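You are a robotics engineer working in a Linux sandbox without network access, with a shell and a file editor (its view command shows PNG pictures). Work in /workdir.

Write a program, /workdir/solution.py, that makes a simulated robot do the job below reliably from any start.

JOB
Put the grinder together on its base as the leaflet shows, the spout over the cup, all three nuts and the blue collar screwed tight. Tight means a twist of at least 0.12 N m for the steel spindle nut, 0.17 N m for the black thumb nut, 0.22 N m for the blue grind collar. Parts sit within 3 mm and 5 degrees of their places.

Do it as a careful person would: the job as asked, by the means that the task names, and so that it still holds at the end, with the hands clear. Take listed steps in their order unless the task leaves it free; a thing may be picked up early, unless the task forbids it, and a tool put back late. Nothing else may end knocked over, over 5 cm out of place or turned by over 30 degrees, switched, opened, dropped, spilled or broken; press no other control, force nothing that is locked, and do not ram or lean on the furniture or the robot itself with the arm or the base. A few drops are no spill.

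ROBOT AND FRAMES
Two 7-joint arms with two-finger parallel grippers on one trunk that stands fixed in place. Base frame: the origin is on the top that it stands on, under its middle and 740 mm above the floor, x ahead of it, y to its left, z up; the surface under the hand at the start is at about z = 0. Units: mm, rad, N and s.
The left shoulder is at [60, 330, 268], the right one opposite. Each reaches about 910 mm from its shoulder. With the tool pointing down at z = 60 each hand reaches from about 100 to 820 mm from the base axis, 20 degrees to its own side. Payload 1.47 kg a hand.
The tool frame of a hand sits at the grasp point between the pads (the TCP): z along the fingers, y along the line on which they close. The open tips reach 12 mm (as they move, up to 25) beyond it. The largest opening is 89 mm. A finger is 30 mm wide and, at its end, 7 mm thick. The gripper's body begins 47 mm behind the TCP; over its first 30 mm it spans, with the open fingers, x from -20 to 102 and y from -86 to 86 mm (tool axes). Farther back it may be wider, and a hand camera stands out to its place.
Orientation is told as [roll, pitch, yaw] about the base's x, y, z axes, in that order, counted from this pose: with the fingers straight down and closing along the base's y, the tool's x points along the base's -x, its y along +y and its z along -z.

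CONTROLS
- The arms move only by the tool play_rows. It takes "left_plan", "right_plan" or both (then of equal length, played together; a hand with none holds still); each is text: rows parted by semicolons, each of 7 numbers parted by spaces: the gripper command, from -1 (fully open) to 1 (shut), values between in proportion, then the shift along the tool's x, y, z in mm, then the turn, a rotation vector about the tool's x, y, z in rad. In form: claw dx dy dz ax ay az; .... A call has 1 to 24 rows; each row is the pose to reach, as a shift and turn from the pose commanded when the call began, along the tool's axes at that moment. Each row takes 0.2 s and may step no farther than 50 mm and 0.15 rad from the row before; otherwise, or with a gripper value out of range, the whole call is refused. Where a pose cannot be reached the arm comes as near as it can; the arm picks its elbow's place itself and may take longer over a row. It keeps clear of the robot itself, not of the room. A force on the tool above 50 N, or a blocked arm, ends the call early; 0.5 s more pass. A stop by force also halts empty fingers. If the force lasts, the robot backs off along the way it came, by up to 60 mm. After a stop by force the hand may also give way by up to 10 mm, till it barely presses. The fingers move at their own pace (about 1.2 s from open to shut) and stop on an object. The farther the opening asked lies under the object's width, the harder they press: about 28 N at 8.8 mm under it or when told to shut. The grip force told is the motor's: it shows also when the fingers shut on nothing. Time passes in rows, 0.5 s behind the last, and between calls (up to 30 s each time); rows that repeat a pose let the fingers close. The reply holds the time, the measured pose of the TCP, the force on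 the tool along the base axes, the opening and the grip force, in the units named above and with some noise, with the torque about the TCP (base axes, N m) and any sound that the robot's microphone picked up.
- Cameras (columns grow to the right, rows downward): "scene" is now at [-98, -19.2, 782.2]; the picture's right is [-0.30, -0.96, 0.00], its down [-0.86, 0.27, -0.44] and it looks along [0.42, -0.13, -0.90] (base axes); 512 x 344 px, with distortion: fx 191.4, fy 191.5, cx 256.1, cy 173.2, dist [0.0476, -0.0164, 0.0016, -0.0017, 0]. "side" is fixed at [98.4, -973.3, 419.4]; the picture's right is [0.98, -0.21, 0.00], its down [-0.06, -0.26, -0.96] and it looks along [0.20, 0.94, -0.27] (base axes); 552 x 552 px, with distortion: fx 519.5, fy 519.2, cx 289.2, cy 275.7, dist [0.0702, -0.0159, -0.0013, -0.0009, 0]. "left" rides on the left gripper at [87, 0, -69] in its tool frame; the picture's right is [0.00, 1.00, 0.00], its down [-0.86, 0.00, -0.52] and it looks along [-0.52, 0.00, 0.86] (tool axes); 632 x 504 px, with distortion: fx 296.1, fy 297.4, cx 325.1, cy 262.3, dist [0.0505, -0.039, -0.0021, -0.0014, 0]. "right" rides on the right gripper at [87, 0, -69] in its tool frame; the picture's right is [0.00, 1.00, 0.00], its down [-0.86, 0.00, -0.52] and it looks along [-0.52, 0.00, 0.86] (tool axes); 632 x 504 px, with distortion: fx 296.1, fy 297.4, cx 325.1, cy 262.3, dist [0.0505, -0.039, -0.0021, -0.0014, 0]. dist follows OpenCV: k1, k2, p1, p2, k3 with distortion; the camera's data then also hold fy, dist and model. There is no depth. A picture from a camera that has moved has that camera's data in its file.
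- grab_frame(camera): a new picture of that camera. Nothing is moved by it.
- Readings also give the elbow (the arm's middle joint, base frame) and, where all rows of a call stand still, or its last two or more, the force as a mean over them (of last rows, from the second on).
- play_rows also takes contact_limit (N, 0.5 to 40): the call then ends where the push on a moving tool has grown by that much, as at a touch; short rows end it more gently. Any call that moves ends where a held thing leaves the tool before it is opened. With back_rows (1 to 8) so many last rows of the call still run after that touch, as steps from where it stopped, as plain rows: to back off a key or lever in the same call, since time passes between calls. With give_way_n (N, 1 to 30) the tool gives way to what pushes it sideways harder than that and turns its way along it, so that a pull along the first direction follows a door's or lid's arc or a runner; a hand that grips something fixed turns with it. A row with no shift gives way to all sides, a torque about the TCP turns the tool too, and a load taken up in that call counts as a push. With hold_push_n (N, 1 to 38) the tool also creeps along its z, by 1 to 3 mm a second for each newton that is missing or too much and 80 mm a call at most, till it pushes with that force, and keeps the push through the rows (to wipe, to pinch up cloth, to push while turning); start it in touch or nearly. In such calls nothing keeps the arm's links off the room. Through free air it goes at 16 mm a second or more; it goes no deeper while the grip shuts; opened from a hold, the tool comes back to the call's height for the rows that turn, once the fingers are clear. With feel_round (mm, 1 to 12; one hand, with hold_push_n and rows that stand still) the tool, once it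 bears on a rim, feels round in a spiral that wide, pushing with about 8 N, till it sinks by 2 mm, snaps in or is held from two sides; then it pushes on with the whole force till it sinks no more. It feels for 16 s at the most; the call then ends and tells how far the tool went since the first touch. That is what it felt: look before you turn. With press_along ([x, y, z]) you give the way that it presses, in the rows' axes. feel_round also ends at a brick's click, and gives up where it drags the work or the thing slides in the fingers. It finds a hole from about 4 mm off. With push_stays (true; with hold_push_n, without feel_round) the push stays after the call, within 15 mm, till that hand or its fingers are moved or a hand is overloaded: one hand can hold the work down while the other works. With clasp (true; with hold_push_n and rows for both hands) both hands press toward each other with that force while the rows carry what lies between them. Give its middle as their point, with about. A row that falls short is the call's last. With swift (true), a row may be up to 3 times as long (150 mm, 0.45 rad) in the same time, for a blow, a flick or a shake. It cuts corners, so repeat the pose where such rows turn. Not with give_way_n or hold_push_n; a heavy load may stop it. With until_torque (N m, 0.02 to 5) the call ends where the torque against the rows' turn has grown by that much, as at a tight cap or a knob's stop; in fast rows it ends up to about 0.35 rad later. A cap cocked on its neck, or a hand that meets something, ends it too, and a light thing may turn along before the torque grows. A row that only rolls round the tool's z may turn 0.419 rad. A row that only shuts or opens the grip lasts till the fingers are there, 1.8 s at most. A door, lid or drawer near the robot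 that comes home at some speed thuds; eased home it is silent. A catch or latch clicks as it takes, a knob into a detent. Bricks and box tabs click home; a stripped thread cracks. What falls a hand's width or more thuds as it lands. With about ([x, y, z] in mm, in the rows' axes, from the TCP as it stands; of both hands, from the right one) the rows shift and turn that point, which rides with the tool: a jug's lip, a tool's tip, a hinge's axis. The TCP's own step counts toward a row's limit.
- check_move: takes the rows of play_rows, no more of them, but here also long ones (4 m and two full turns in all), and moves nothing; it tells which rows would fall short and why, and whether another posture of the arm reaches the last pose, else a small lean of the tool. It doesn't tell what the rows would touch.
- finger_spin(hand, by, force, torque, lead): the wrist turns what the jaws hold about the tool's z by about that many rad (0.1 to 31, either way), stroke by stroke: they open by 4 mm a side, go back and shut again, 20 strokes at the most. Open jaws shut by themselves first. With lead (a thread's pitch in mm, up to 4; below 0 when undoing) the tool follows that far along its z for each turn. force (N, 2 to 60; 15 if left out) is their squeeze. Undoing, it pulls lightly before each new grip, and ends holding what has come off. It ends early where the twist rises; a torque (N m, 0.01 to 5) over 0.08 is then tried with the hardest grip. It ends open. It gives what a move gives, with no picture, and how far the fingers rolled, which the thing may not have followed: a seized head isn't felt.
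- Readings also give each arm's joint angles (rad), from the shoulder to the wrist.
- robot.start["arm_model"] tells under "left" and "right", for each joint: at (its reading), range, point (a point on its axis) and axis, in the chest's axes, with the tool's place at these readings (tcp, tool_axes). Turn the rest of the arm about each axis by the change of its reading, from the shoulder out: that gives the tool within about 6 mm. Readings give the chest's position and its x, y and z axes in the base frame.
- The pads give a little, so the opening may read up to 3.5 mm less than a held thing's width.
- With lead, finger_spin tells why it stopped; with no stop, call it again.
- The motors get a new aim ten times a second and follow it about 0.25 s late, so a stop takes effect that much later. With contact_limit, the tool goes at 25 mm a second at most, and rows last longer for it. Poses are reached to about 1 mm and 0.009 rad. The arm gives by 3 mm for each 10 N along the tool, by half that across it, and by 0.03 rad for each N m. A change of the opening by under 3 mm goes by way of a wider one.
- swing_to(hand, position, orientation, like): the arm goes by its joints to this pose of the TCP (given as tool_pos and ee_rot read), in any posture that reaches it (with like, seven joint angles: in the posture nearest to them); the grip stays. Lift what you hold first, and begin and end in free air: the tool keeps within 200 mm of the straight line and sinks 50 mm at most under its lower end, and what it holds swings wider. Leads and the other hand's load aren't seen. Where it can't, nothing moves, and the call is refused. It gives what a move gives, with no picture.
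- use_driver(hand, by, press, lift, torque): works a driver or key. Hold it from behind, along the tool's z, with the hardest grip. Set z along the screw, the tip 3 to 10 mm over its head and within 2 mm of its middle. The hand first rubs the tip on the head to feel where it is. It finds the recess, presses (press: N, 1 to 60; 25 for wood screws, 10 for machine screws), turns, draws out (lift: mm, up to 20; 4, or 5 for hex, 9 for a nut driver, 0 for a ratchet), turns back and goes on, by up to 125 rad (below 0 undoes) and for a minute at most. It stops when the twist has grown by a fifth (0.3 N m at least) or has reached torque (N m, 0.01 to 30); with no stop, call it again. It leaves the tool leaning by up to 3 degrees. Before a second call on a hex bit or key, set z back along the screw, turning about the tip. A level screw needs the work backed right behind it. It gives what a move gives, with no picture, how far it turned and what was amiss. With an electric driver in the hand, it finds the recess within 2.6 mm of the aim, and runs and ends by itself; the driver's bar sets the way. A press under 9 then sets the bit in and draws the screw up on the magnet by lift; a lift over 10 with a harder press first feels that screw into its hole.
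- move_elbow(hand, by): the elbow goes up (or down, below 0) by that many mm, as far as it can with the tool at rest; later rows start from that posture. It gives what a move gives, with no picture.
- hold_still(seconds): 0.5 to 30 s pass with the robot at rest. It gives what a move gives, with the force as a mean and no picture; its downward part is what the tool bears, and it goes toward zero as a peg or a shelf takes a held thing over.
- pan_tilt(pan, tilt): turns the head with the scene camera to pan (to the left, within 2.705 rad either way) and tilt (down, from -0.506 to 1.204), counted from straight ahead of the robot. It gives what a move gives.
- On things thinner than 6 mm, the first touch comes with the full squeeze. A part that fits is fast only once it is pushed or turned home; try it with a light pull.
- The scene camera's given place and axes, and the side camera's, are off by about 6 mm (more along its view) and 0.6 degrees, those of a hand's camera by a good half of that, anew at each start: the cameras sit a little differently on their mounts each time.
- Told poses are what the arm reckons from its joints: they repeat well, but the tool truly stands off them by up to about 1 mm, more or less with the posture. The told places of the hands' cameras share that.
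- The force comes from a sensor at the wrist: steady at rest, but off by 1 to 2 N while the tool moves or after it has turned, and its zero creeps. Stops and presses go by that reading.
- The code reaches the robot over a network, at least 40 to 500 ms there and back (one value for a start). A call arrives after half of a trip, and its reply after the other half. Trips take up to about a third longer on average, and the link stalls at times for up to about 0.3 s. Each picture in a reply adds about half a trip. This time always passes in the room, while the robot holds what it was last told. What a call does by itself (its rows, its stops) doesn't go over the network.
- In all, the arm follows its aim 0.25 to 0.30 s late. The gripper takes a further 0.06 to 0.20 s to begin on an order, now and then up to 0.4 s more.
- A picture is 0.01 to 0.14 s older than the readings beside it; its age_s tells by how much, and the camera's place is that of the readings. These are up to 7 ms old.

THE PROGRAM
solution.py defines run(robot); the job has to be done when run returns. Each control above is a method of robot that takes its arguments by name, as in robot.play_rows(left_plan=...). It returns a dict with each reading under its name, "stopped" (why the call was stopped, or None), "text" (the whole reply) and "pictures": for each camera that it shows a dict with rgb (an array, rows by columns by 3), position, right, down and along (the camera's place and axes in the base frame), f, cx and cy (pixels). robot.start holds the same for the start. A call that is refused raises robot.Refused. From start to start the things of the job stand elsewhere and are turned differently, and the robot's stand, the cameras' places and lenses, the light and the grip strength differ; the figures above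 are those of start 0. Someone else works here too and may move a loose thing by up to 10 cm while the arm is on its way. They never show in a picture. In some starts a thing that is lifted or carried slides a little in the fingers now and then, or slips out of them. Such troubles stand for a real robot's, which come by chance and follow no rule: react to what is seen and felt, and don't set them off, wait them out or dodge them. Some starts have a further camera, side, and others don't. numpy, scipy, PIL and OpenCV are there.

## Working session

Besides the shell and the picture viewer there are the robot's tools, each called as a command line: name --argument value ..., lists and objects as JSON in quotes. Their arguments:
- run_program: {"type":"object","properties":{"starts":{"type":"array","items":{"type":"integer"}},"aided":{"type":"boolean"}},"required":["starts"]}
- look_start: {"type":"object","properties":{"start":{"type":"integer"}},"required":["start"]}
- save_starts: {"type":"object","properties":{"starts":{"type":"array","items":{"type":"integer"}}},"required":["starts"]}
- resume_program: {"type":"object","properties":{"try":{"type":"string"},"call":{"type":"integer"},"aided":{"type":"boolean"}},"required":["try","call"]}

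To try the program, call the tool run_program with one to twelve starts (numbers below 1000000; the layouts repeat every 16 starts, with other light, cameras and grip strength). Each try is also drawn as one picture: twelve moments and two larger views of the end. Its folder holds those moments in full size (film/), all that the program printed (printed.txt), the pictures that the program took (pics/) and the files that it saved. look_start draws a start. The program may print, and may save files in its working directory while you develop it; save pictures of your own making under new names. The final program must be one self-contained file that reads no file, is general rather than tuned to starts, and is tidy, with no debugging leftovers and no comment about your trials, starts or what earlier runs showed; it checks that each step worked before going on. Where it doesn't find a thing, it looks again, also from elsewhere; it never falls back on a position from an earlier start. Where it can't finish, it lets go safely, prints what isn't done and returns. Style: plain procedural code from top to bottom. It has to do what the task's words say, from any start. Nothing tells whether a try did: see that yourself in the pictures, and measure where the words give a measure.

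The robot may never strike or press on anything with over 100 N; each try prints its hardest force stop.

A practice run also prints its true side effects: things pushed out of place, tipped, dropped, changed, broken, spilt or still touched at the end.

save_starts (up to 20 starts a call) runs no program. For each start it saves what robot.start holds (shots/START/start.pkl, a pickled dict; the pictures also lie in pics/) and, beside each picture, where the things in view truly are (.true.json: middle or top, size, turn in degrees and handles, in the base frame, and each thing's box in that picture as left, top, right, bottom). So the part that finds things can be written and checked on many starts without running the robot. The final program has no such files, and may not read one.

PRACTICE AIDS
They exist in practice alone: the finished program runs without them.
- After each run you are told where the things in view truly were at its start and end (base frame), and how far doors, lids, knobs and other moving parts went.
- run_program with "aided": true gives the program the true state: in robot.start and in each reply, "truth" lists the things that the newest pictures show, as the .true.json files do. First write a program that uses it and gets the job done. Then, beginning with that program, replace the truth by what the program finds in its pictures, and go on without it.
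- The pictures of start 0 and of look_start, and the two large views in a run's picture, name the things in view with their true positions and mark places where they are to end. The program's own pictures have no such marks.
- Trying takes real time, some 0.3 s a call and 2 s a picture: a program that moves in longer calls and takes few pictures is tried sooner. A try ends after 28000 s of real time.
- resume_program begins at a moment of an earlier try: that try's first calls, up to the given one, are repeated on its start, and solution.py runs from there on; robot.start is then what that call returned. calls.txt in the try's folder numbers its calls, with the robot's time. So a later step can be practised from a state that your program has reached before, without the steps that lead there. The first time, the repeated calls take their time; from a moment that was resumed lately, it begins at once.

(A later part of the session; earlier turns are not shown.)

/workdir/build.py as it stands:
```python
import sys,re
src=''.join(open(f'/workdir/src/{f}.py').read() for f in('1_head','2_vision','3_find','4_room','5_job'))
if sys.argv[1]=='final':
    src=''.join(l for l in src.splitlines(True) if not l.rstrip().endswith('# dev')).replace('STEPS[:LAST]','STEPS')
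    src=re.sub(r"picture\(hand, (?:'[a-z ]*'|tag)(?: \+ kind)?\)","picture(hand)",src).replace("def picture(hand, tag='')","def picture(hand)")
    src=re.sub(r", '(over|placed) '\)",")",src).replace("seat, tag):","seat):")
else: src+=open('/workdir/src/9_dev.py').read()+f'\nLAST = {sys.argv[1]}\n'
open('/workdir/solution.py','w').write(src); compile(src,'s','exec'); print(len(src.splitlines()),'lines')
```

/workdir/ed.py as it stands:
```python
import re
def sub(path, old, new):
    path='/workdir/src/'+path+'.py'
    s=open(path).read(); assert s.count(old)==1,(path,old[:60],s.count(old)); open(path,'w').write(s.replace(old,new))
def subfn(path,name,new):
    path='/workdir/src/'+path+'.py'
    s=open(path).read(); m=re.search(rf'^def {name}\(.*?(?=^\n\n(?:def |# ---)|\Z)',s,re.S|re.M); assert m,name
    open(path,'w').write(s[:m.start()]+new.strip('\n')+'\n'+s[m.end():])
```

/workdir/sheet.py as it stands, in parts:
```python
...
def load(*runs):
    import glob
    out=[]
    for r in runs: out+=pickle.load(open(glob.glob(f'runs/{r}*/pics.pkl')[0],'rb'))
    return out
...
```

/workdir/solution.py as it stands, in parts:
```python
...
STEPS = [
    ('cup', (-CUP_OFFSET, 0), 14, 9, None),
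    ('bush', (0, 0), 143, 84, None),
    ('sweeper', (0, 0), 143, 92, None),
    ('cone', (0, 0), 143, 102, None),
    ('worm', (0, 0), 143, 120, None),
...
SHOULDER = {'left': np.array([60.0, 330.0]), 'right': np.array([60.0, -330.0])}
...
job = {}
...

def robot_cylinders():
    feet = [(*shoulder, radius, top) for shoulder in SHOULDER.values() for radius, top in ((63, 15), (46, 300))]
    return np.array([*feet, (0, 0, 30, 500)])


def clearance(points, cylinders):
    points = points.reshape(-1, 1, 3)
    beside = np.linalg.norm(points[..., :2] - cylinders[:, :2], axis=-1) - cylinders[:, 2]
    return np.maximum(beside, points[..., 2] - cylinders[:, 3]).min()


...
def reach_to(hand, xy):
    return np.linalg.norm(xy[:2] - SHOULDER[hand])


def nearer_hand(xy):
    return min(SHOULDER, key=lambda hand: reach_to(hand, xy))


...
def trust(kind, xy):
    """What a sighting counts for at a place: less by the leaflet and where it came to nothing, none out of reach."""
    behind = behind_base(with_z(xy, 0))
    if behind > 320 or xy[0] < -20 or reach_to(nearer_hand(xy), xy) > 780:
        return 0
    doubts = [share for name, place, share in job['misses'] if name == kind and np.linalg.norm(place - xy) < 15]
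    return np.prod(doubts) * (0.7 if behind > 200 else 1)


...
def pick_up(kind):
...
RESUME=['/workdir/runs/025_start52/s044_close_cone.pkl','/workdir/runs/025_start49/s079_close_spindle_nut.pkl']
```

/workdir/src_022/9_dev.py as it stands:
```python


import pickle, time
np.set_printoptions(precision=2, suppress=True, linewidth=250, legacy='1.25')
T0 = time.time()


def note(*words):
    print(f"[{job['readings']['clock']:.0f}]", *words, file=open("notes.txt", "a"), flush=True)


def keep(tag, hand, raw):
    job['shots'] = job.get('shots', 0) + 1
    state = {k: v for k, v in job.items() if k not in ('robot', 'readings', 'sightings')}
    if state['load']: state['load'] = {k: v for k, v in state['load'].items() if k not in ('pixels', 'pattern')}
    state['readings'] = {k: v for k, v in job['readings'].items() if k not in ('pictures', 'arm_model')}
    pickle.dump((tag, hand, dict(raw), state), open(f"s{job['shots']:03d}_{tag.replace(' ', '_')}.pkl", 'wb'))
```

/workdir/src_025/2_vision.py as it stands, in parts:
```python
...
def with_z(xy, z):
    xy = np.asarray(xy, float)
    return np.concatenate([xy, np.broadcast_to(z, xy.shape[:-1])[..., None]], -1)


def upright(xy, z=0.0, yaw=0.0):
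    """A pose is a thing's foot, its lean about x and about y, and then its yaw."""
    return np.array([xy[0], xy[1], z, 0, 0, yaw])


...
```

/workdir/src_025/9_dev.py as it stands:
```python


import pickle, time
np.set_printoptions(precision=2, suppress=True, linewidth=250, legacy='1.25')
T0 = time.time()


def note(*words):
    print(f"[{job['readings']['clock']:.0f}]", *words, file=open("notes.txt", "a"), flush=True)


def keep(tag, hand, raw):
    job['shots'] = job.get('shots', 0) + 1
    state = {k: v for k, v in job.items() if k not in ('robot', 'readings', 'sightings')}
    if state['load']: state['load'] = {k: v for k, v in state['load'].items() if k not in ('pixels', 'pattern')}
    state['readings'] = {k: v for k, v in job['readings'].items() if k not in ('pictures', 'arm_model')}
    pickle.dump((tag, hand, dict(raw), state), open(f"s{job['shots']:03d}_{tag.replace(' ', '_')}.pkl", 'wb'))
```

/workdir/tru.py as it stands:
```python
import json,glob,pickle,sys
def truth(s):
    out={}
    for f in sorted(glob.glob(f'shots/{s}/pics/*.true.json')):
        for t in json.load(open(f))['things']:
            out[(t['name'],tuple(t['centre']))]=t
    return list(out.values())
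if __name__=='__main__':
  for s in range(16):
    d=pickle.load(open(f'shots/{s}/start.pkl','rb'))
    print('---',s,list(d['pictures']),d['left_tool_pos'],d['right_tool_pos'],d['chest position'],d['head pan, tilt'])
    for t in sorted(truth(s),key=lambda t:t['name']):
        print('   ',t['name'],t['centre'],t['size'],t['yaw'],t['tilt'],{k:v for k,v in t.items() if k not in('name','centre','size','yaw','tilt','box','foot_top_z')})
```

```bash
cd /workdir; head -50 runs/028_start52/notes.txt | cut -c1-250; echo; head -50 runs/029_start49/notes.txt | cut -c1-250
```

```text
[224] resumed 0.631319304793961 ('cone', (0, 0), 143, 102, None) [('seal', array([ 77., 117.])), ('guard', array([ 210., -115.])), ('lid', array([ 461., -429.])), ('collar', array([ 268., -379.])), ('thumb nut', array([144.,  49.])), ('spindle nut', 
[224] STEP cone
[227]   close [ 120.5  -301.95] [(0.71, 'cone', [0.3, -0.1], 0, 0), (0.66, 'spindle nut', [-1.9, -1.1], 0, 0), (0.27, 'housing', [4.2, -19.2], 0, 0), (0.25, 'housing', [14.6, 21.7], 0, 0)]
[227]   grip cone right r 67 roll 0.0 tilt -0.6 room 20
[237]   low [-2.44  0.23 37.2 ] dz 0.0 shift [-0.75  0.64  0.51] 0.63
[239]   stop play_rows stopped in row 2 (right hand): the held thing left the tool; the commanded pose is now the measured one
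[239]   gap 0.0
[246]   straighten [ 0.09 -0.32  0.41  3.04  0.15  1.   -0.11] [ 0.61 -0.8  -0.19  2.93 -0.17  1.    0.13]
[248]   close [ 120.85 -302.02] [(0.32, 'housing', [11.6, 20.1], 0, 0), (0.28, 'spindle nut', [8.5, 1.3], 0, 0), (0.24, 'hopper', [1.6, -0.4], 0, 0)]
[258]   straighten [ 0.08 -0.9  -0.48  2.36 -0.36  1.62  0.46] [-0.69 -0.76 -0.01  2.38 -0.01  1.52  0.  ]
[263]   straighten [ 0.57 -0.29  0.44  2.71  0.19  0.71  1.83] [ 0.95 -0.39  0.04  2.65  0.03  0.88  1.95]
[264]   close [271.45 102.89] [(0.4, 'cone', [-4.8, 6.8], 0, 0), (0.37, 'spindle nut', [-5.0, 6.4], 0, 0), (0.25, 'cone', [10.6, -12.5], 0, 0), (0.25, 'hopper', [-2.8, 0.8], 0, 0)]
[277]   straighten [ 0.99  0.01 -0.42  2.27  0.    0.87  0.67] [ 0.56 -0.07  0.01  2.2   0.    1.    0.67]
[279]   close [486.94  96.67] [(0.36, 'cone', [-112.0, -65.9], 0, 0), (0.23, 'cone', [-73.3, -89.7], 0, 0)]
[288]   close [413.68   6.95] [(0.37, 'cone', [-41.7, 17.7], 0, 0), (0.24, 'cone', [-58.5, 38.9], 0, 0), (0.23, 'cone', [-91.1, 57.0], 0, 0), (0.22, 'cone', [-60.8, 31.8], 0, 0)]
[298]   close [468.09 135.64] [(0.38, 'cone', [-94.4, -105.7], 0, 0), (0.24, 'cone', [-78.9, -131.3], 0, 0), (0.22, 'cone', [9.4, -79.7], 0, 0), (0.14, 'hopper', [7.0, 8.3], 0, 0)]
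[306]   close [389.19   4.34] [(0.46, 'spindle nut', [-19.4, 21.1], 0, 0), (0.42, 'cone', [-16.8, 19.8], 0, 0), (0.28, 'cone', [-29.9, 34.4], 0, 0), (0.27, 'cone', [-38.0, 35.6], 0, 0)]
[314]   close [408.12  76.97] [(0.44, 'cone', [-33.5, -45.9], 0, 0), (0.29, 'cone', [-55.0, -36.7], 0, 0), (0.28, 'cone', [7.4, 3.1], 0, 0), (0.23, 'spindle nut', [8.1, -25.6], 0, 0)]
[317]   close [415.53  80.06] [(0.43, 'cone', [-40.7, -48.3], 0, 0), (0.35, 'cone', [-63.3, -41.6], 0, 0), (0.24, 'cone', [-79.3, -68.4], 0, 0), (0.23, 'cone', [-46.1, -4.8], 0, 0)]
[325]   close [522.02 129.22] [(0.23, 'cone', [-17.8, -68.4], 0, 0)]
[341]   close [ 263.29 -169.57] []
[355]   close [446.49  81.36] [(0.38, 'cone', [-71.9, -51.0], 0, 0), (0.23, 'cone', [-37.1, -48.1], 0, 0)]
[363]   close [409.35  33.21] [(0.39, 'cone', [-35.7, -6.3], 0, 0), (0.33, 'cone', [-57.1, 3.3], 0, 0), (0.24, 'cone', [-7.0, -111.9], 0, 0), (0.24, 'spindle nut', [-26.0, -4.0], 0, 0)]
[371]   close [504.26  60.78] [(0.27, 'spindle nut', [-9.7, 10.7], 0, 0)]
[380]   close [336.25  11.67] [(0.39, 'cone', [29.4, 12.8], 0, 0), (0.31, 'cone', [14.4, 29.2], 0, 0), (0.21, 'hopper', [-2.2, -6.5], 0, 0), (0.19, 'hopper', [-2.1, -16.2], 0, 0)]
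[391]   close [369.43  75.25] [(0.38, 'cone', [-0.5, -46.5], 0, 0), (0.27, 'cone', [-21.0, -33.2], 0, 0)]
[401]   close [570.2   29.41] [(0.24, 'cone', [-65.5, -39.0], 0, 0), (0.22, 'cone', [-83.5, -89.0], 0, 0)]
[408]   close [539.08 123.81] [(0.23, 'cone', [-33.3, -38.5], 0, 0)]
[417]   close [505.82  85.36] [(0.16, 'hopper', [-24.3, 17.4], 0, 0)]
[431]   close [486.69 -59.58] [(0.31, 'cone', [5.8, -64.8], 0, 0), (0.3, 'cone', [5.0, -82.1], 0, 0), (0.25, 'cone', [19.8, -59.5], 0, 0), (0.25, 'cone', [2.2, -50.6], 0, 0)]
[444]   close [454.37 144.75] [(0.39, 'cone', [-80.3, -114.5], 0, 0), (0.22, 'spindle nut', [-3.7, -10.5], 0, 0)]

[472] resumed 0.38637033051558833 ('spindle nut', (0, 0), 143, 138.6, None) [('collar', array([ 149., -132.])), ('spindle nut', array([  44., -256.])), ('thumb nut', array([ 265., -247.])), ('housing', array([  92., -275.]))]
[472] STEP spindle nut
[476]   close [  44.01 -255.83] [(0.71, 'spindle nut', [-0.0, 0.5], 0, 0), (0.34, 'spindle nut', [-48.3, -72.5], 0, 0), (0.22, 'spindle nut', [-59.0, -51.4], 0, 0), (0.21, 'hopper', [8.3, 5.3], 0, 0)]
[476]   check [  37.96 -240.55   34.21    2.18   -0.6 ] right hand would fall short: row 8, 9 (row 8: the arm would meet the robot's body; short by 10.0 mm and 0.0 rad; no clear posture reaches the last pose from here)
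[476]   check [  36.13 -239.87   31.39   -1.02    0.9 ] right hand would fall short: row 14, 15, 16, 17 (row 14: joint 1, 4 at its end (1 is at the shoulder); short by 7.0 mm and 3.927 rad; no clear posture reaches the last pose from here; it does wi
[476]   check [  34.93 -239.64   27.97   -1.02    1.1 ] right hand would fall short: row 14, 15, 16, 17, 18 (row 14: joint 1, 4 at its end (1 is at the shoulder); short by 7.0 mm and 4.259 rad; no clear posture reaches the last pose from here; it doe
[476]   check [  39.28 -239.65   33.59   -1.22    0.7 ] right hand would fall short: row 14, 15, 16, 17, 18 (row 14: the arm would meet the robot's body; short by 1.0 mm and 0.82 rad; no clear posture reaches the last pose from here; it does with the
[476]   check [  30.06 -242.88   31.39   -0.42    0.9 ] right hand would fall short: row 8, 9, 10, 11, 12, 13, 14, 15 (row 8: the arm would meet the robot's body; short by 46.0 mm and 0.262 rad; no clear posture reaches the last pose from here)
[476]   check [  34.5  -241.61   33.59   -0.62    0.7 ] right hand would fall short: row 15, 16 (row 15: the arm would meet the robot's body; short by 28.0 mm and 0.0 rad; no clear posture reaches the last pose from here)
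[476]   check [  27.24 -243.41   27.97   -0.42    1.1 ] right hand would fall short: row 7, 8, 9, 10, 11, 12, 13, 14, 15 (row 7: the arm would meet the robot's body; short by 11.0 mm and 0.07 rad; no clear posture reaches the last pose from here)
[485]   close [  42.98 -255.5 ] [(0.43, 'spindle nut', [1.2, -0.2], 0, 0), (0.3, 'spindle nut', [-61.9, -77.1], 0, 0), (0.25, 'spindle nut', [-59.6, -55.2], 0, 0), (0.2, 'hopper', [10.0, 5.3], 0, 0)]
[485]   check [  38.09 -240.52   34.21    2.18   -0.6 ] right hand would fall short: row 7, 8 (row 7: the arm would meet the robot's body; short by 10.0 mm and 0.0 rad; no clear posture reaches the last pose from here)
[485]   check [  36.25 -239.83   31.39   -1.02    0.9 ] right hand would fall short: row 14, 15, 16, 17, 18 (row 14: joint 1, 4 at its end (1 is at the shoulder); short by 7.0 mm and 4.067 rad; no clear posture reaches the last pose from here; it doe
[485]   check [  35.05 -239.61   27.97   -1.02    1.1 ] right hand would fall short: row 14, 15, 16, 17, 18 (row 14: joint 1, 4 at its end (1 is at the shoulder); short by 7.0 mm and 4.136 rad; no clear posture reaches the last pose from here; it doe
[485]   check [  39.41 -239.62   33.59   -1.22    0.7 ] right hand would fall short: row 14, 15, 16, 17, 18 (row 14: the arm would meet the robot's body; short by 1.0 mm and 0.785 rad; no clear posture reaches the last pose from here; it does with th
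[485]   check [  30.16 -242.85   31.39   -0.42    0.9 ] right hand would fall short: row 7, 8, 9, 10, 11, 12, 13, 14, 15 (row 7: the arm would meet the robot's body; short by 6.0 mm and 0.052 rad; no clear posture reaches the last pose from here)
[485]   check [  34.61 -241.57   33.59   -0.62    0.7 ] right hand would fall short: row 15, 16 (row 15: the arm would meet the robot's body; short by 28.0 mm and 0.0 rad; no clear posture reaches the last pose from here)
[485]   check [  27.32 -243.38   27.97   -0.42    1.1 ] right hand would fall short: row 7, 8, 9, 10, 11, 12, 13, 14, 15 (row 7: the arm would meet the robot's body; short by 15.0 mm and 0.105 rad; no clear posture reaches the last pose from here)
[506]   straighten [-1.05 -1.74 -0.46  2.31 -0.75  2.44  1.52] [-2.98 -0.85 -0.08  2.46 -0.06  1.53  0.07]
[507]   close [ -18.93 -332.57] [(0.39, 'spindle nut', [1.6, 15.2], 0, 0), (0.32, 'spindle nut', [13.2, -8.6], 0, 0), (0.31, 'spindle nut', [5.3, -3.9], 0, 0), (0.28, 'spindle nut', [10.0, 112.8], 0, 0)]
[526]   straighten [ 0.71 -1.81  0.37  2.27  0.72  2.58 -1.72] [ 1.29 -0.85  0.    2.46  0.    1.53 -1.69]
[529]   close [ -17.38 -317.36] [(0.41, 'spindle nut', [-0.7, -3.0], 0, 0), (0.41, 'spindle nut', [10.0, -32.4], 0, 0), (0.3, 'spindle nut', [9.8, 14.8], 0, 0), (0.27, 'spindle nut', [42.5, 129.1], 0, 0)]
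[529]   check [ -31.62 -318.67   34.21    3.02   -0.6 ] right hand would fall short: row 7 (row 7: the arm would meet the robot's body; short by 9.0 mm and 0.0 rad; no clear posture reaches the last pose from here)
[529]   check [ -32.89 -320.36   31.39    0.02    0.9 ] right hand would fall short: row 15 (row 15: the arm would meet the robot's body; short by 13.0 mm and 0.0 rad; no clear posture reaches the last pose from here)
[529]   check [ -32.44 -316.72   31.39    6.02    0.9 ] right hand would fall short: row 13, 14, 15, 16 (row 13: joint 1, 7 at its end (1 is at the shoulder); short by 1.0 mm and 0.07 rad; no clear posture reaches the last pose from here)
[529]   check [ -34.49 -320.64   29.97    0.02    1.1 ] right hand would fall short: row 16 (row 16: the arm would meet the robot's body; short by 8.0 mm and 0.0 rad; no clear posture reaches the last pose from here; it does with the tool turned by [
[529]   check [ -33.93 -316.05   29.97    6.02    1.1 ] right hand would fall short: row 16 (row 16: the arm would meet the robot's body; short by 6.0 mm and 0.0 rad; no clear posture reaches the last pose from here; it does with the tool turned by [
[529]   check [ -30.61 -314.76   34.21    2.42   -0.6 ] right hand would fall short: row 8, 9 (row 8: the arm would meet the robot's body; short by 31.0 mm and 0.0 rad; no clear posture reaches the last pose from here)
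[529]   check [ -31.59 -322.7    34.21    3.62   -0.6 ] right hand would fall short: row 9, 10 (row 9: the arm would meet the robot's body; short by 39.0 mm and 0.0 rad; no clear posture reaches the last pose from here)
[529]   check [ -32.57 -327.54   31.39    0.62    0.9 ] right hand would fall short: row 4, 8, 9, 10, 20, 21 (row 4: the arm would meet the robot's body; short by 52.0 mm and 0.297 rad; no clear posture reaches the last pose from here)
[529]   check [ -30.37 -309.83   31.39    5.42    0.9 ] right hand would fall short: row 12, 13 (row 12: the arm would meet the robot's body; short by 28.0 mm and 0.0 rad; no clear posture reaches the last pose from here)
[529]   check [ -33.09 -329.79   27.97    0.62    1.1 ] right hand would fall short: row 4, 5, 6, 8, 9, 10, 20, 21 (row 4: the arm would meet the robot's body; short by 60.0 mm and 0.332 rad; no clear posture reaches the last pose from here)
[529]   check [ -30.33 -307.53   27.97    5.42    1.1 ] right hand would fall short: row 13, 14 (row 13: the arm would meet the robot's body; short by 22.0 mm and 0.0 rad; no clear posture reaches the last pose from here)
[529]   check [ -32.14 -319.91   33.59    0.02    0.7 ] right hand would fall short: row 15 (row 15: the arm would meet the robot's body; short by 20.0 mm and 0.0 rad; no clear posture reaches the last pose from here)
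[529]   check [ -31.82 -317.33   33.59    6.02    0.7 ] right hand would fall short: row 13, 14, 15 (row 13: joint 1, 7 at its end (1 is at the shoulder); short by 1.0 mm and 0.052 rad; no clear posture reaches the last pose from here)
[529]   check [ -31.86 -324.97   33.59    0.62    0.7 ] right hand would fall short: row 8, 9, 10, 11, 20, 21 (row 8: joint 2, 7 at its end (1 is at the shoulder); short by 8.0 mm and 0.454 rad; no clear posture reaches the last pose from here)
[529]   check [ -30.32 -312.5    33.59    5.42    0.7 ] right hand would fall short: row 12, 13 (row 12: the arm would meet the robot's body; short by 35.0 mm and 0.0 rad; no clear posture reaches the last pose from here)
[536]   straighten [ 1.68 -1.29  0.59  2.4   0.6   1.91 -0.89] [ 1.3  -0.85  0.    2.46  0.    1.54 -1.68]
[554]   straighten [-1.65 -1.22 -0.55  2.38 -0.54  1.87  0.81] [-2.77 -0.85 -0.05  2.42 -0.04  1.57  0.05]
[555]   close [  -7.36 -349.78] [(0.33, 'spindle nut', [-0.2, 12.5], 0, 0), (0.27, 'spindle nut', [0.8, 55.7], 0, 0), (0.27, 'spindle nut', [22.2, -69.7], 0, 0), (0.26, 'housing', [-7.0, -6.0], 0, 0)]
[557]   close [  -7.55 -337.25] [(0.32, 'spindle nut', [-6.1, 2.2], 0, 0), (0.26, 'spindle nut', [16.0, 73.1], 0, 0), (0.26, 'spindle nut', [10.0, 107.2], 0, 0), (0.26, 'housing', [-8.6, -16.8], 0, 0)]
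[557]   check [ -33.28 -334.48   31.39   -0.07    0.9 ] right hand would fall short: row 11, 15 (row 11: the arm would meet the robot's body; short by 7.0 mm and 0.122 rad; no clear posture reaches the last pose from here; it does with the tool turne
[557]   check [ -33.02 -338.29   31.39   -6.07    0.9 ] right hand would fall short: row 14, 15, 16 (row 14: joint 1, 7 at its end (1 is at the shoulder); short by 3.0 mm and 0.157 rad; no clear posture reaches the last pose from here; it does with t
[557]   check [ -33.84 -334.04   27.97   -0.07    1.1 ] right hand would fall short: row 11, 16 (row 11: the arm would meet the robot's body; short by 8.0 mm and 0.122 rad; no clear posture reaches the last pose from here; it does with the tool turne
[557]   check [ -33.51 -338.8    27.97   -6.07    1.1 ] right hand would fall short: row 16 (row 16: the arm would meet the robot's body; short by 4.0 mm and 0.0 rad; no clear posture reaches the last pose from here; it does with the tool turned by [
[557]   check [ -32.11 -336.31   34.21   -3.07   -0.6 ] right hand would fall short: row 7 (row 7: the arm would meet the robot's body; short by 11.0 mm and 0.0 rad; no clear posture reaches the last pose from here; it does with the tool turned by [0
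[557]   check [ -31.29 -340.42   34.21   -2.47   -0.6 ] right hand would fall short: row 8, 9 (row 8: the arm would meet the robot's body; short by 25.0 mm and 0.0 rad; no clear posture reaches the last pose from here)
[557]   check [ -32.56 -327.02   31.39   -0.67    0.9 ] right hand would fall short: row 8, 9, 10, 11, 12, 13, 14, 15, 16, 17, 18, 19, 20, 21 (row 8: the arm would meet the robot's body; short by 8.0 mm and 0.524 rad; no clear posture reaches the las
[557]   check [ -31.86 -332.14   34.21   -3.67   -0.6 ] right hand would fall short: row 10, 11, 12, 13, 14, 15, 16, 17, 18 (row 10: the arm would meet the robot's body; short by 46.0 mm and 3.491 rad; no clear posture reaches the last pose from here
[557]   check [ -31.29 -345.59   31.39   -5.47    0.9 ] right hand would fall short: row 12, 13 (row 12: the arm would meet the robot's body; short by 23.0 mm and 0.0 rad; no clear posture reaches the last pose from here)
```

```bash
cd /workdir; cat > e30.py <<'E'
from ed import *
subfn('4_room','robot_cylinders','''
def robot_cylinders():
    """The trunk and, for each arm, the flange, the column and the plugs behind it."""
    feet = [(x - back, y, radius, top) for x, y in SHOULDER.values()
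            for back, radius, top in ((0, 63, 15), (0, 46, 300), (70, 32, 60))]
    return np.array([*feet, (0, 0, 30, 500)])
''')
sub('5_job',"""    if behind > 320 or xy[0] < -20 or reach_to(nearer_hand(xy), xy) > 780:
        return 0
""","""    in_robot = clearance(with_z(xy, 0), robot_cylinders()) < -4
    if behind > 320 or xy[0] < -20 or in_robot or reach_to(nearer_hand(xy), xy) > 780:
        return 0
""")
E
python3 e30.py; grep -n "def with_z" -A4 src/2_vision.py
cat > x_res.py <<'E'

def run(robot):
    import glob, json
    p = robot.start
    best_ = None
    for f, moved in RESUME:
        tag, hand, raw, state = pickle.load(open(f, 'rb'))
        d = np.linalg.norm(np.array(state['readings']['right_tool_pos']) - p['right_tool_pos']) + np.linalg.norm(np.array(state['readings']['left_tool_pos']) - p['left_tool_pos'])
        if best_ is None or d < best_[0]: best_ = (d, state, f, moved)
    job.update(best_[1]); job.update(robot=robot, readings=robot.start, sightings=[], shots=0, misses=[], failed_grips=[])
    line = [l for l in open(best_[2].rsplit('/', 1)[0] + '/notes.txt') if 'stock' in l][0]
    step = STEPS[len(job['fitted'])]
    for kind, xy, merit in eval(line.split('stock')[1]):
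        if kind in job['loose']:
            job['sightings'].append((merit, kind, upright(np.array(moved if kind == step[0] and moved else xy, float), 0, 0)))
    plain = globals()['keep']
    def keep_(*a):
        plain(*a)
        if job['shots'] > LIMIT: raise RuntimeError('limit')
    globals()['keep'] = keep_
    try:
        pick_up(step[0])
        print('picked up', step[0])
    except RuntimeError as e:
        print('stopped', e)
E
python3 build.py 15; cat x_res.py >> solution.py; echo "LIMIT=12;RESUME=[('/workdir/runs/025_start49/s079_close_spindle_nut.pkl',(44,-256))]" >> solution.py; grep stock runs/025_start49/notes.txt
```

```text
21:def with_z(xy, z):
22-    xy = np.asarray(xy, float)
23-    return np.concatenate([xy, np.broadcast_to(z, xy.shape[:-1])[..., None]], -1)
24-
25-
1708 lines
[92] stock [('seal', [140.0, -27.0], 0.84), ('cup', [283.0, 77.0], 0.8), ('housing', [464.0, 140.0], 0.8), ('bush', [373.0, -267.0], 0.77), ('collar', [149.0, -131.0], 0.76), ('lid', [333.0, -465.0], 0.75), ('thumb nut', [314.0, 276.0], 0.74), ('ring', [283.0, -258.0], 0.74), ('thumb nut', [393.0, 346.0], 0.73), ('worm', [197.0, -353.0], 0.71), ('guard', [320.0, 185.0], 0.68), ('spindle nut', [110.0, -221.0], 0.65), ('cone', [475.0, -136.0], 0.61), ('sweeper', [191.0, -247.0], 0.6), ('hopper', [450.0, -309.0], 0.47)]
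```

resume_program --try "025_start49" --call 265

```text
start 49: the program ran to its end; ended at 512 s after 26 calls; force stops 0; side effects: grinder nut is still touched; picture: runs/030_start49/film.png
truly, at the start (base frame, mm): copper grounds cup middle [285.0, 77.0, 29.0], turned 59.0 degrees; brass bush middle [373.0, -267.0, 4.0], turned 113.0 degrees; white sweeper wheel middle [192.0, -248.0, 5.0], turned 43.0 degrees; cone burr middle [477.0, -137.0, 9.0], turned 49.0 degrees; green feed worm middle [197.0, -354.0, 6.0], turned -36.0 degrees; burr housing middle [445.0, 132.0, 28.0], turned -72.0 degrees; grey ring burr middle [284.0, -259.0, 19.0], turned -4.0 degrees; red throat seal middle [142.0, -27.0, 8.0], turned -51.0 degrees; clear bean hopper middle [450.0, -307.0, 34.0], turned -88.0 degrees; yellow finger guard middle [321.0, 185.0, 13.0], turned 95.0 degrees; black hopper lid middle [334.0, -465.0, 13.0], turned -43.0 degrees; steel spindle nut middle [110.0, -223.0, 7.0], turned -130.0 degrees; black thumb nut middle [395.0, 345.0, 8.0], turned 116.0 degrees; black thumb nut middle [315.0, 275.0, 8.0], turned -144.0 degrees; blue grind collar middle [150.0, -132.0, 16.0], turned -18.0 degrees; grinder base middle [315.0, -100.0, 72.0], turned -90.0 degrees
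truly, at the end (base frame, mm): copper grounds cup middle [266.0, -100.0, 38.0], turned -95.0 degrees; white sweeper wheel middle [350.0, -100.0, 97.0], turned 21.0 degrees; cone burr middle [350.0, -100.0, 111.0], turned 1.0 degrees; green feed worm middle [350.0, -100.0, 126.0], turned -25.0 degrees; burr housing middle [445.0, 132.0, 28.0], turned -72.0 degrees; grey ring burr middle [284.0, -259.0, 19.0], turned -4.0 degrees; red throat seal middle [142.0, -27.0, 8.0], turned -51.0 degrees; clear bean hopper middle [450.0, -307.0, 34.0], turned -88.0 degrees; yellow finger guard middle [321.0, 185.0, 13.0], turned 95.0 degrees; black hopper lid middle [334.0, -465.0, 13.0], turned -43.0 degrees; steel spindle nut middle [329.0, -369.0, 7.0], turned 127.0 degrees; black thumb nut middle [395.0, 345.0, 8.0], turned 116.0 degrees; black thumb nut middle [315.0, 275.0, 8.0], turned -144.0 degrees; blue grind collar middle [150.0, -132.0, 16.0], turned -18.0 degrees; grinder base middle [315.0, -100.0, 72.0], turned -90.0 degrees; leaflet middle [646.0, -203.0, 133.0], turned -96.0 degrees
picked up spindle nut
```

```bash
cd /workdir; head -50 runs/030_start49/notes.txt | cut -c1-250
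```

```text
[473]   close [  44. -256.] [(0.73, 'spindle nut', [0.2, 0.2], 0, 0), (0.18, 'hopper', [7.8, 4.6], 0, 0)]
[473]   grip spindle nut right r 76 roll 0.0 tilt -0.6 room 20
[483]   low [ 6.18  0.26 32.52] dz 0.2 shift [-1.12 -0.2   0.77] 0.5
[485]   shut 20.3 [ 5.72  0.   32.35] shift [-2.04 -0.23  1.4 ] 0.0 0.61
[485]   check [217.35   7.09  32.95   1.13  -0.6 ] right hand would fall short: row 3, 4, 5, 6, 7, 8, 9 (row 3: the arm would meet the robot's body; short by 3.0 mm and 0.0 rad; another posture of the arm reaches the last pose)
[485]   check [154.15  68.59  32.95   1.34  -0.6 ] right hand would fall short: row 3, 4, 5, 6, 7, 8, 9, 10, 11, 12, 13 (row 3: the arm would meet the robot's body; short by 10.0 mm and 0.017 rad; another posture of the arm reaches the last pose)
[496]   stop play_rows stopped in row 15 (right hand): the force on the tool changed by as much as was asked; the commanded pose now lies on the row's line, as far along as 
[496]   set down [ 343.05 -372.09   28.82   -0.15   -0.6 ] [ 0.15  0.89  1.18 -0.    0.  ] 20.3
[501]   straighten [ 0.33  0.3  -0.47  2.37  0.14  1.12 -0.12] [-0.3  -0.56  0.15  2.77  0.11  0.94 -0.08]
[503]   close [ 328.19 -368.95] [(0.65, 'spindle nut', [0.3, 0.0], 0, 0), (0.22, 'spindle nut', [-74.9, -82.9], 0, 0), (0.21, 'hopper', [1.8, -1.5], 0, 0)]
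[503]   grip spindle nut right r 271 roll 0.0 tilt 0.0 room 26
[510]   low [-0.05  0.16 29.3 ] dz 0.3 shift [-0.22  0.13  0.  ] 0.41
[512]   shut 20.3 [ 0.02  0.   29.2 ] shift [-0.22 -0.22 -0.  ] 0.0 0.56
```

```bash
cd /workdir; python3 build.py 15; python3 mock.py 0 0 14 3 2>&1 | tail -8; rm -f replies.txt notes.txt; grep -h -B3 "LOST" runs/02[25]_*/notes.txt | cut -c1-170
```

```text
1708 lines
     [('bush', 73, 3.0, 1.1, 19), ('worm', 103, -0.4, -0.45, 14), ('spindle nut', 186, -0.6, -0.15, 46)]
the spindle nut bears a twist of 0.30 N m
the thumb nut bears a twist of 0.30 N m
the thumb nut bears a twist of 0.30 N m
the collar bears a twist of 0.30 N m
the grinder is put together
3 clock 481 pics 120 cpu 12.0 base [(0.62, array([-2.,  1.,  0.]))] stock [15]
     [('bush', 105, 0.0, -0.45, 8), ('ring', 180, 0.4, -0.15, 24), ('seal', 125, 0.2, -0.45, 19), ('guard', 210, -0.2, -0.15, 85)]
[179]   shut 39.6 [-10.28  -0.    28.54] shift [-0.15  0.91 -0.04] 0.0 0.62
[182]   stop play_rows stopped in row 3 (right hand): the held thing left the tool; the commanded pose is now the measured one
[182]   set down [ 329.88 -338.64   30.43    1.96    0.3 ] [-131.18   90.54   19.97    0.78   -0.01] 0.0
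[184]   LOST sweeper between [ 194.02 -247.11] [ 200.17 -248.69]
--
[117]   low [-0.44 -0.15 60.3 ] dz -0.0 shift [-0.48 -0.81 -0.  ] 0.79
[119]   shut 50.8 [-0.58 -0.   60.4 ] shift [-0.45 -0.07 -0.  ] 0.0 0.71
[125]   stop play_rows stopped in row 8 (left hand): the held thing left the tool; the commanded pose is now the measured one
[127]   LOST cup between [299.86 447.51] [408.93 254.65]
--
[895]   low [-0.34  0.16 52.2 ] dz -0.2 shift [ 0.15 -0.03 -0.  ] 0.63
[897]   shut 55.2 [-0.34  0.   52.3 ] shift [ 0.16 -0.16 -0.  ] 0.0 0.6
[899]   stop play_rows stopped in row 8 (right hand): the held thing left the tool; the commanded pose is now the measured one
[901]   LOST ring between [ 402.49 -190.72] [343.27 -93.63]
--
[484]   low [-0.2   0.05 28.9 ] dz -0.1 shift [0.53 0.48 0.  ] 0.49
[487]   shut 20.3 [-0.2  0.  29.1] shift [0.39 0.29 0.  ] 0.0 0.49
[490]   stop play_rows stopped in row 8 (right hand): the held thing left the tool; the commanded pose is now the measured one
[491]   LOST spindle nut between [148.91 -52.01] [ 269.27 -107.68]
--
[533]   low [ 0.75  0.11 28.7 ] dz -0.3 shift [-0.13  0.22 -0.  ] 0.54
[535]   shut 20.9 [ 0.5  0.  28.7] shift [-0.32  0.1  -0.  ] 0.0 0.55
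[539]   stop play_rows stopped in row 11 (right hand): the held thing left the tool; the commanded pose is now the measured one
[541]   LOST spindle nut between [167.43 -44.31] [ 323.44 -149.96]
--
[1382]   low [ 0.39 -0.24 69.6 ] dz 0.4 shift [ 0.14  0.51 -0.  ] 0.49
[1384]   shut 57.6 [ 0.25 -0.   70.  ] shift [ 0.09  0.12 -0.  ] 0.0 0.49
[1388]   stop play_rows stopped in row 14 (right hand): the held thing left the tool; the commanded pose is now the measured one
[1390]   LOST hopper between [ 227.84 -588.25] [ 378.68 -333.25]
--
[1471]   low [-0.35 -0.35 41.4 ] dz -0.6 shift [-0.33 -0.37 -0.  ] 0.51
[1473]   shut 14.0 [-0.43 -0.   41.6 ] shift [-0.44  0.31 -0.  ] 0.0 0.5
[1477]   stop play_rows stopped in row 11 (left hand): the held thing left the tool; the commanded pose is now the measured one
[1478]   LOST guard between [452.32 148.94] [421.86 -70.99]
--
[198]   shut 44.5 [-9.41 -0.   26.4 ] shift [-1.55  0.61 -0.47] 0.0 0.61
[200]   stop play_rows stopped in row 3 (right hand): the held thing left the tool; the commanded pose is now the measured one
[200]   set down [ 327.76 -339.09   28.23    1.96    0.3 ] [-130.16   93.69   25.77    0.81   -0.  ] 3.9
[203]   LOST sweeper between [ 193.55 -244.21] [ 198.78 -245.82]
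--
[242]   shut 29.2 [-12.35  -0.    30.64] shift [0.9  0.2  1.73] 0.0 0.49
[244]   stop play_rows stopped in row 3 (right hand): the force on the tool passed its limit at 50 N (the readings are from after the stop); the commanded pose is now the
[244]   set down [165.47   0.83  25.05  -1.65   1.1 ] [ -19.77 -286.33    2.85    5.37   -0.03] 0.0
[245]   LOST cone between [ 120.42 -302.12] [ 127.94 -296.9 ]
--
[104]   shut 52.1 [15.74  0.   59.9 ] shift [-0.03  0.45  0.  ] 0.0 0.81
[108]   stop play_rows stopped in row 10 (right hand): the held thing left the tool; the commanded pose is now the measured one
[108]   set down [ 263.8  -486.51   61.73   -0.65   -0.15] [ 0.5  -0.89 82.27 -0.   -0.  ] 0.0
[110]   LOST cup between [ 240.83 -304.22] [ 269.55 -491.28]
--
[204]   stop play_rows stopped in row 18 (right hand): the held thing left the tool; the commanded pose is now the measured one
[204]   set down [ 449.08 -489.75   46.88   -1.59    1.3 ] [-0.18 -0.65 81.92  6.28  0.  ] 0.0
[204]   check [ 354.32 -494.87   48.21    0.71    1.3 ] right hand would fall short: row 6, 7, 8, 9, 10, 11, 12 (row 6: joint 5, 7 at its end (1 is at the shoulder); shor
[206]   LOST cup between [ 429.43 -454.24] [ 448.61 -500.17]
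```

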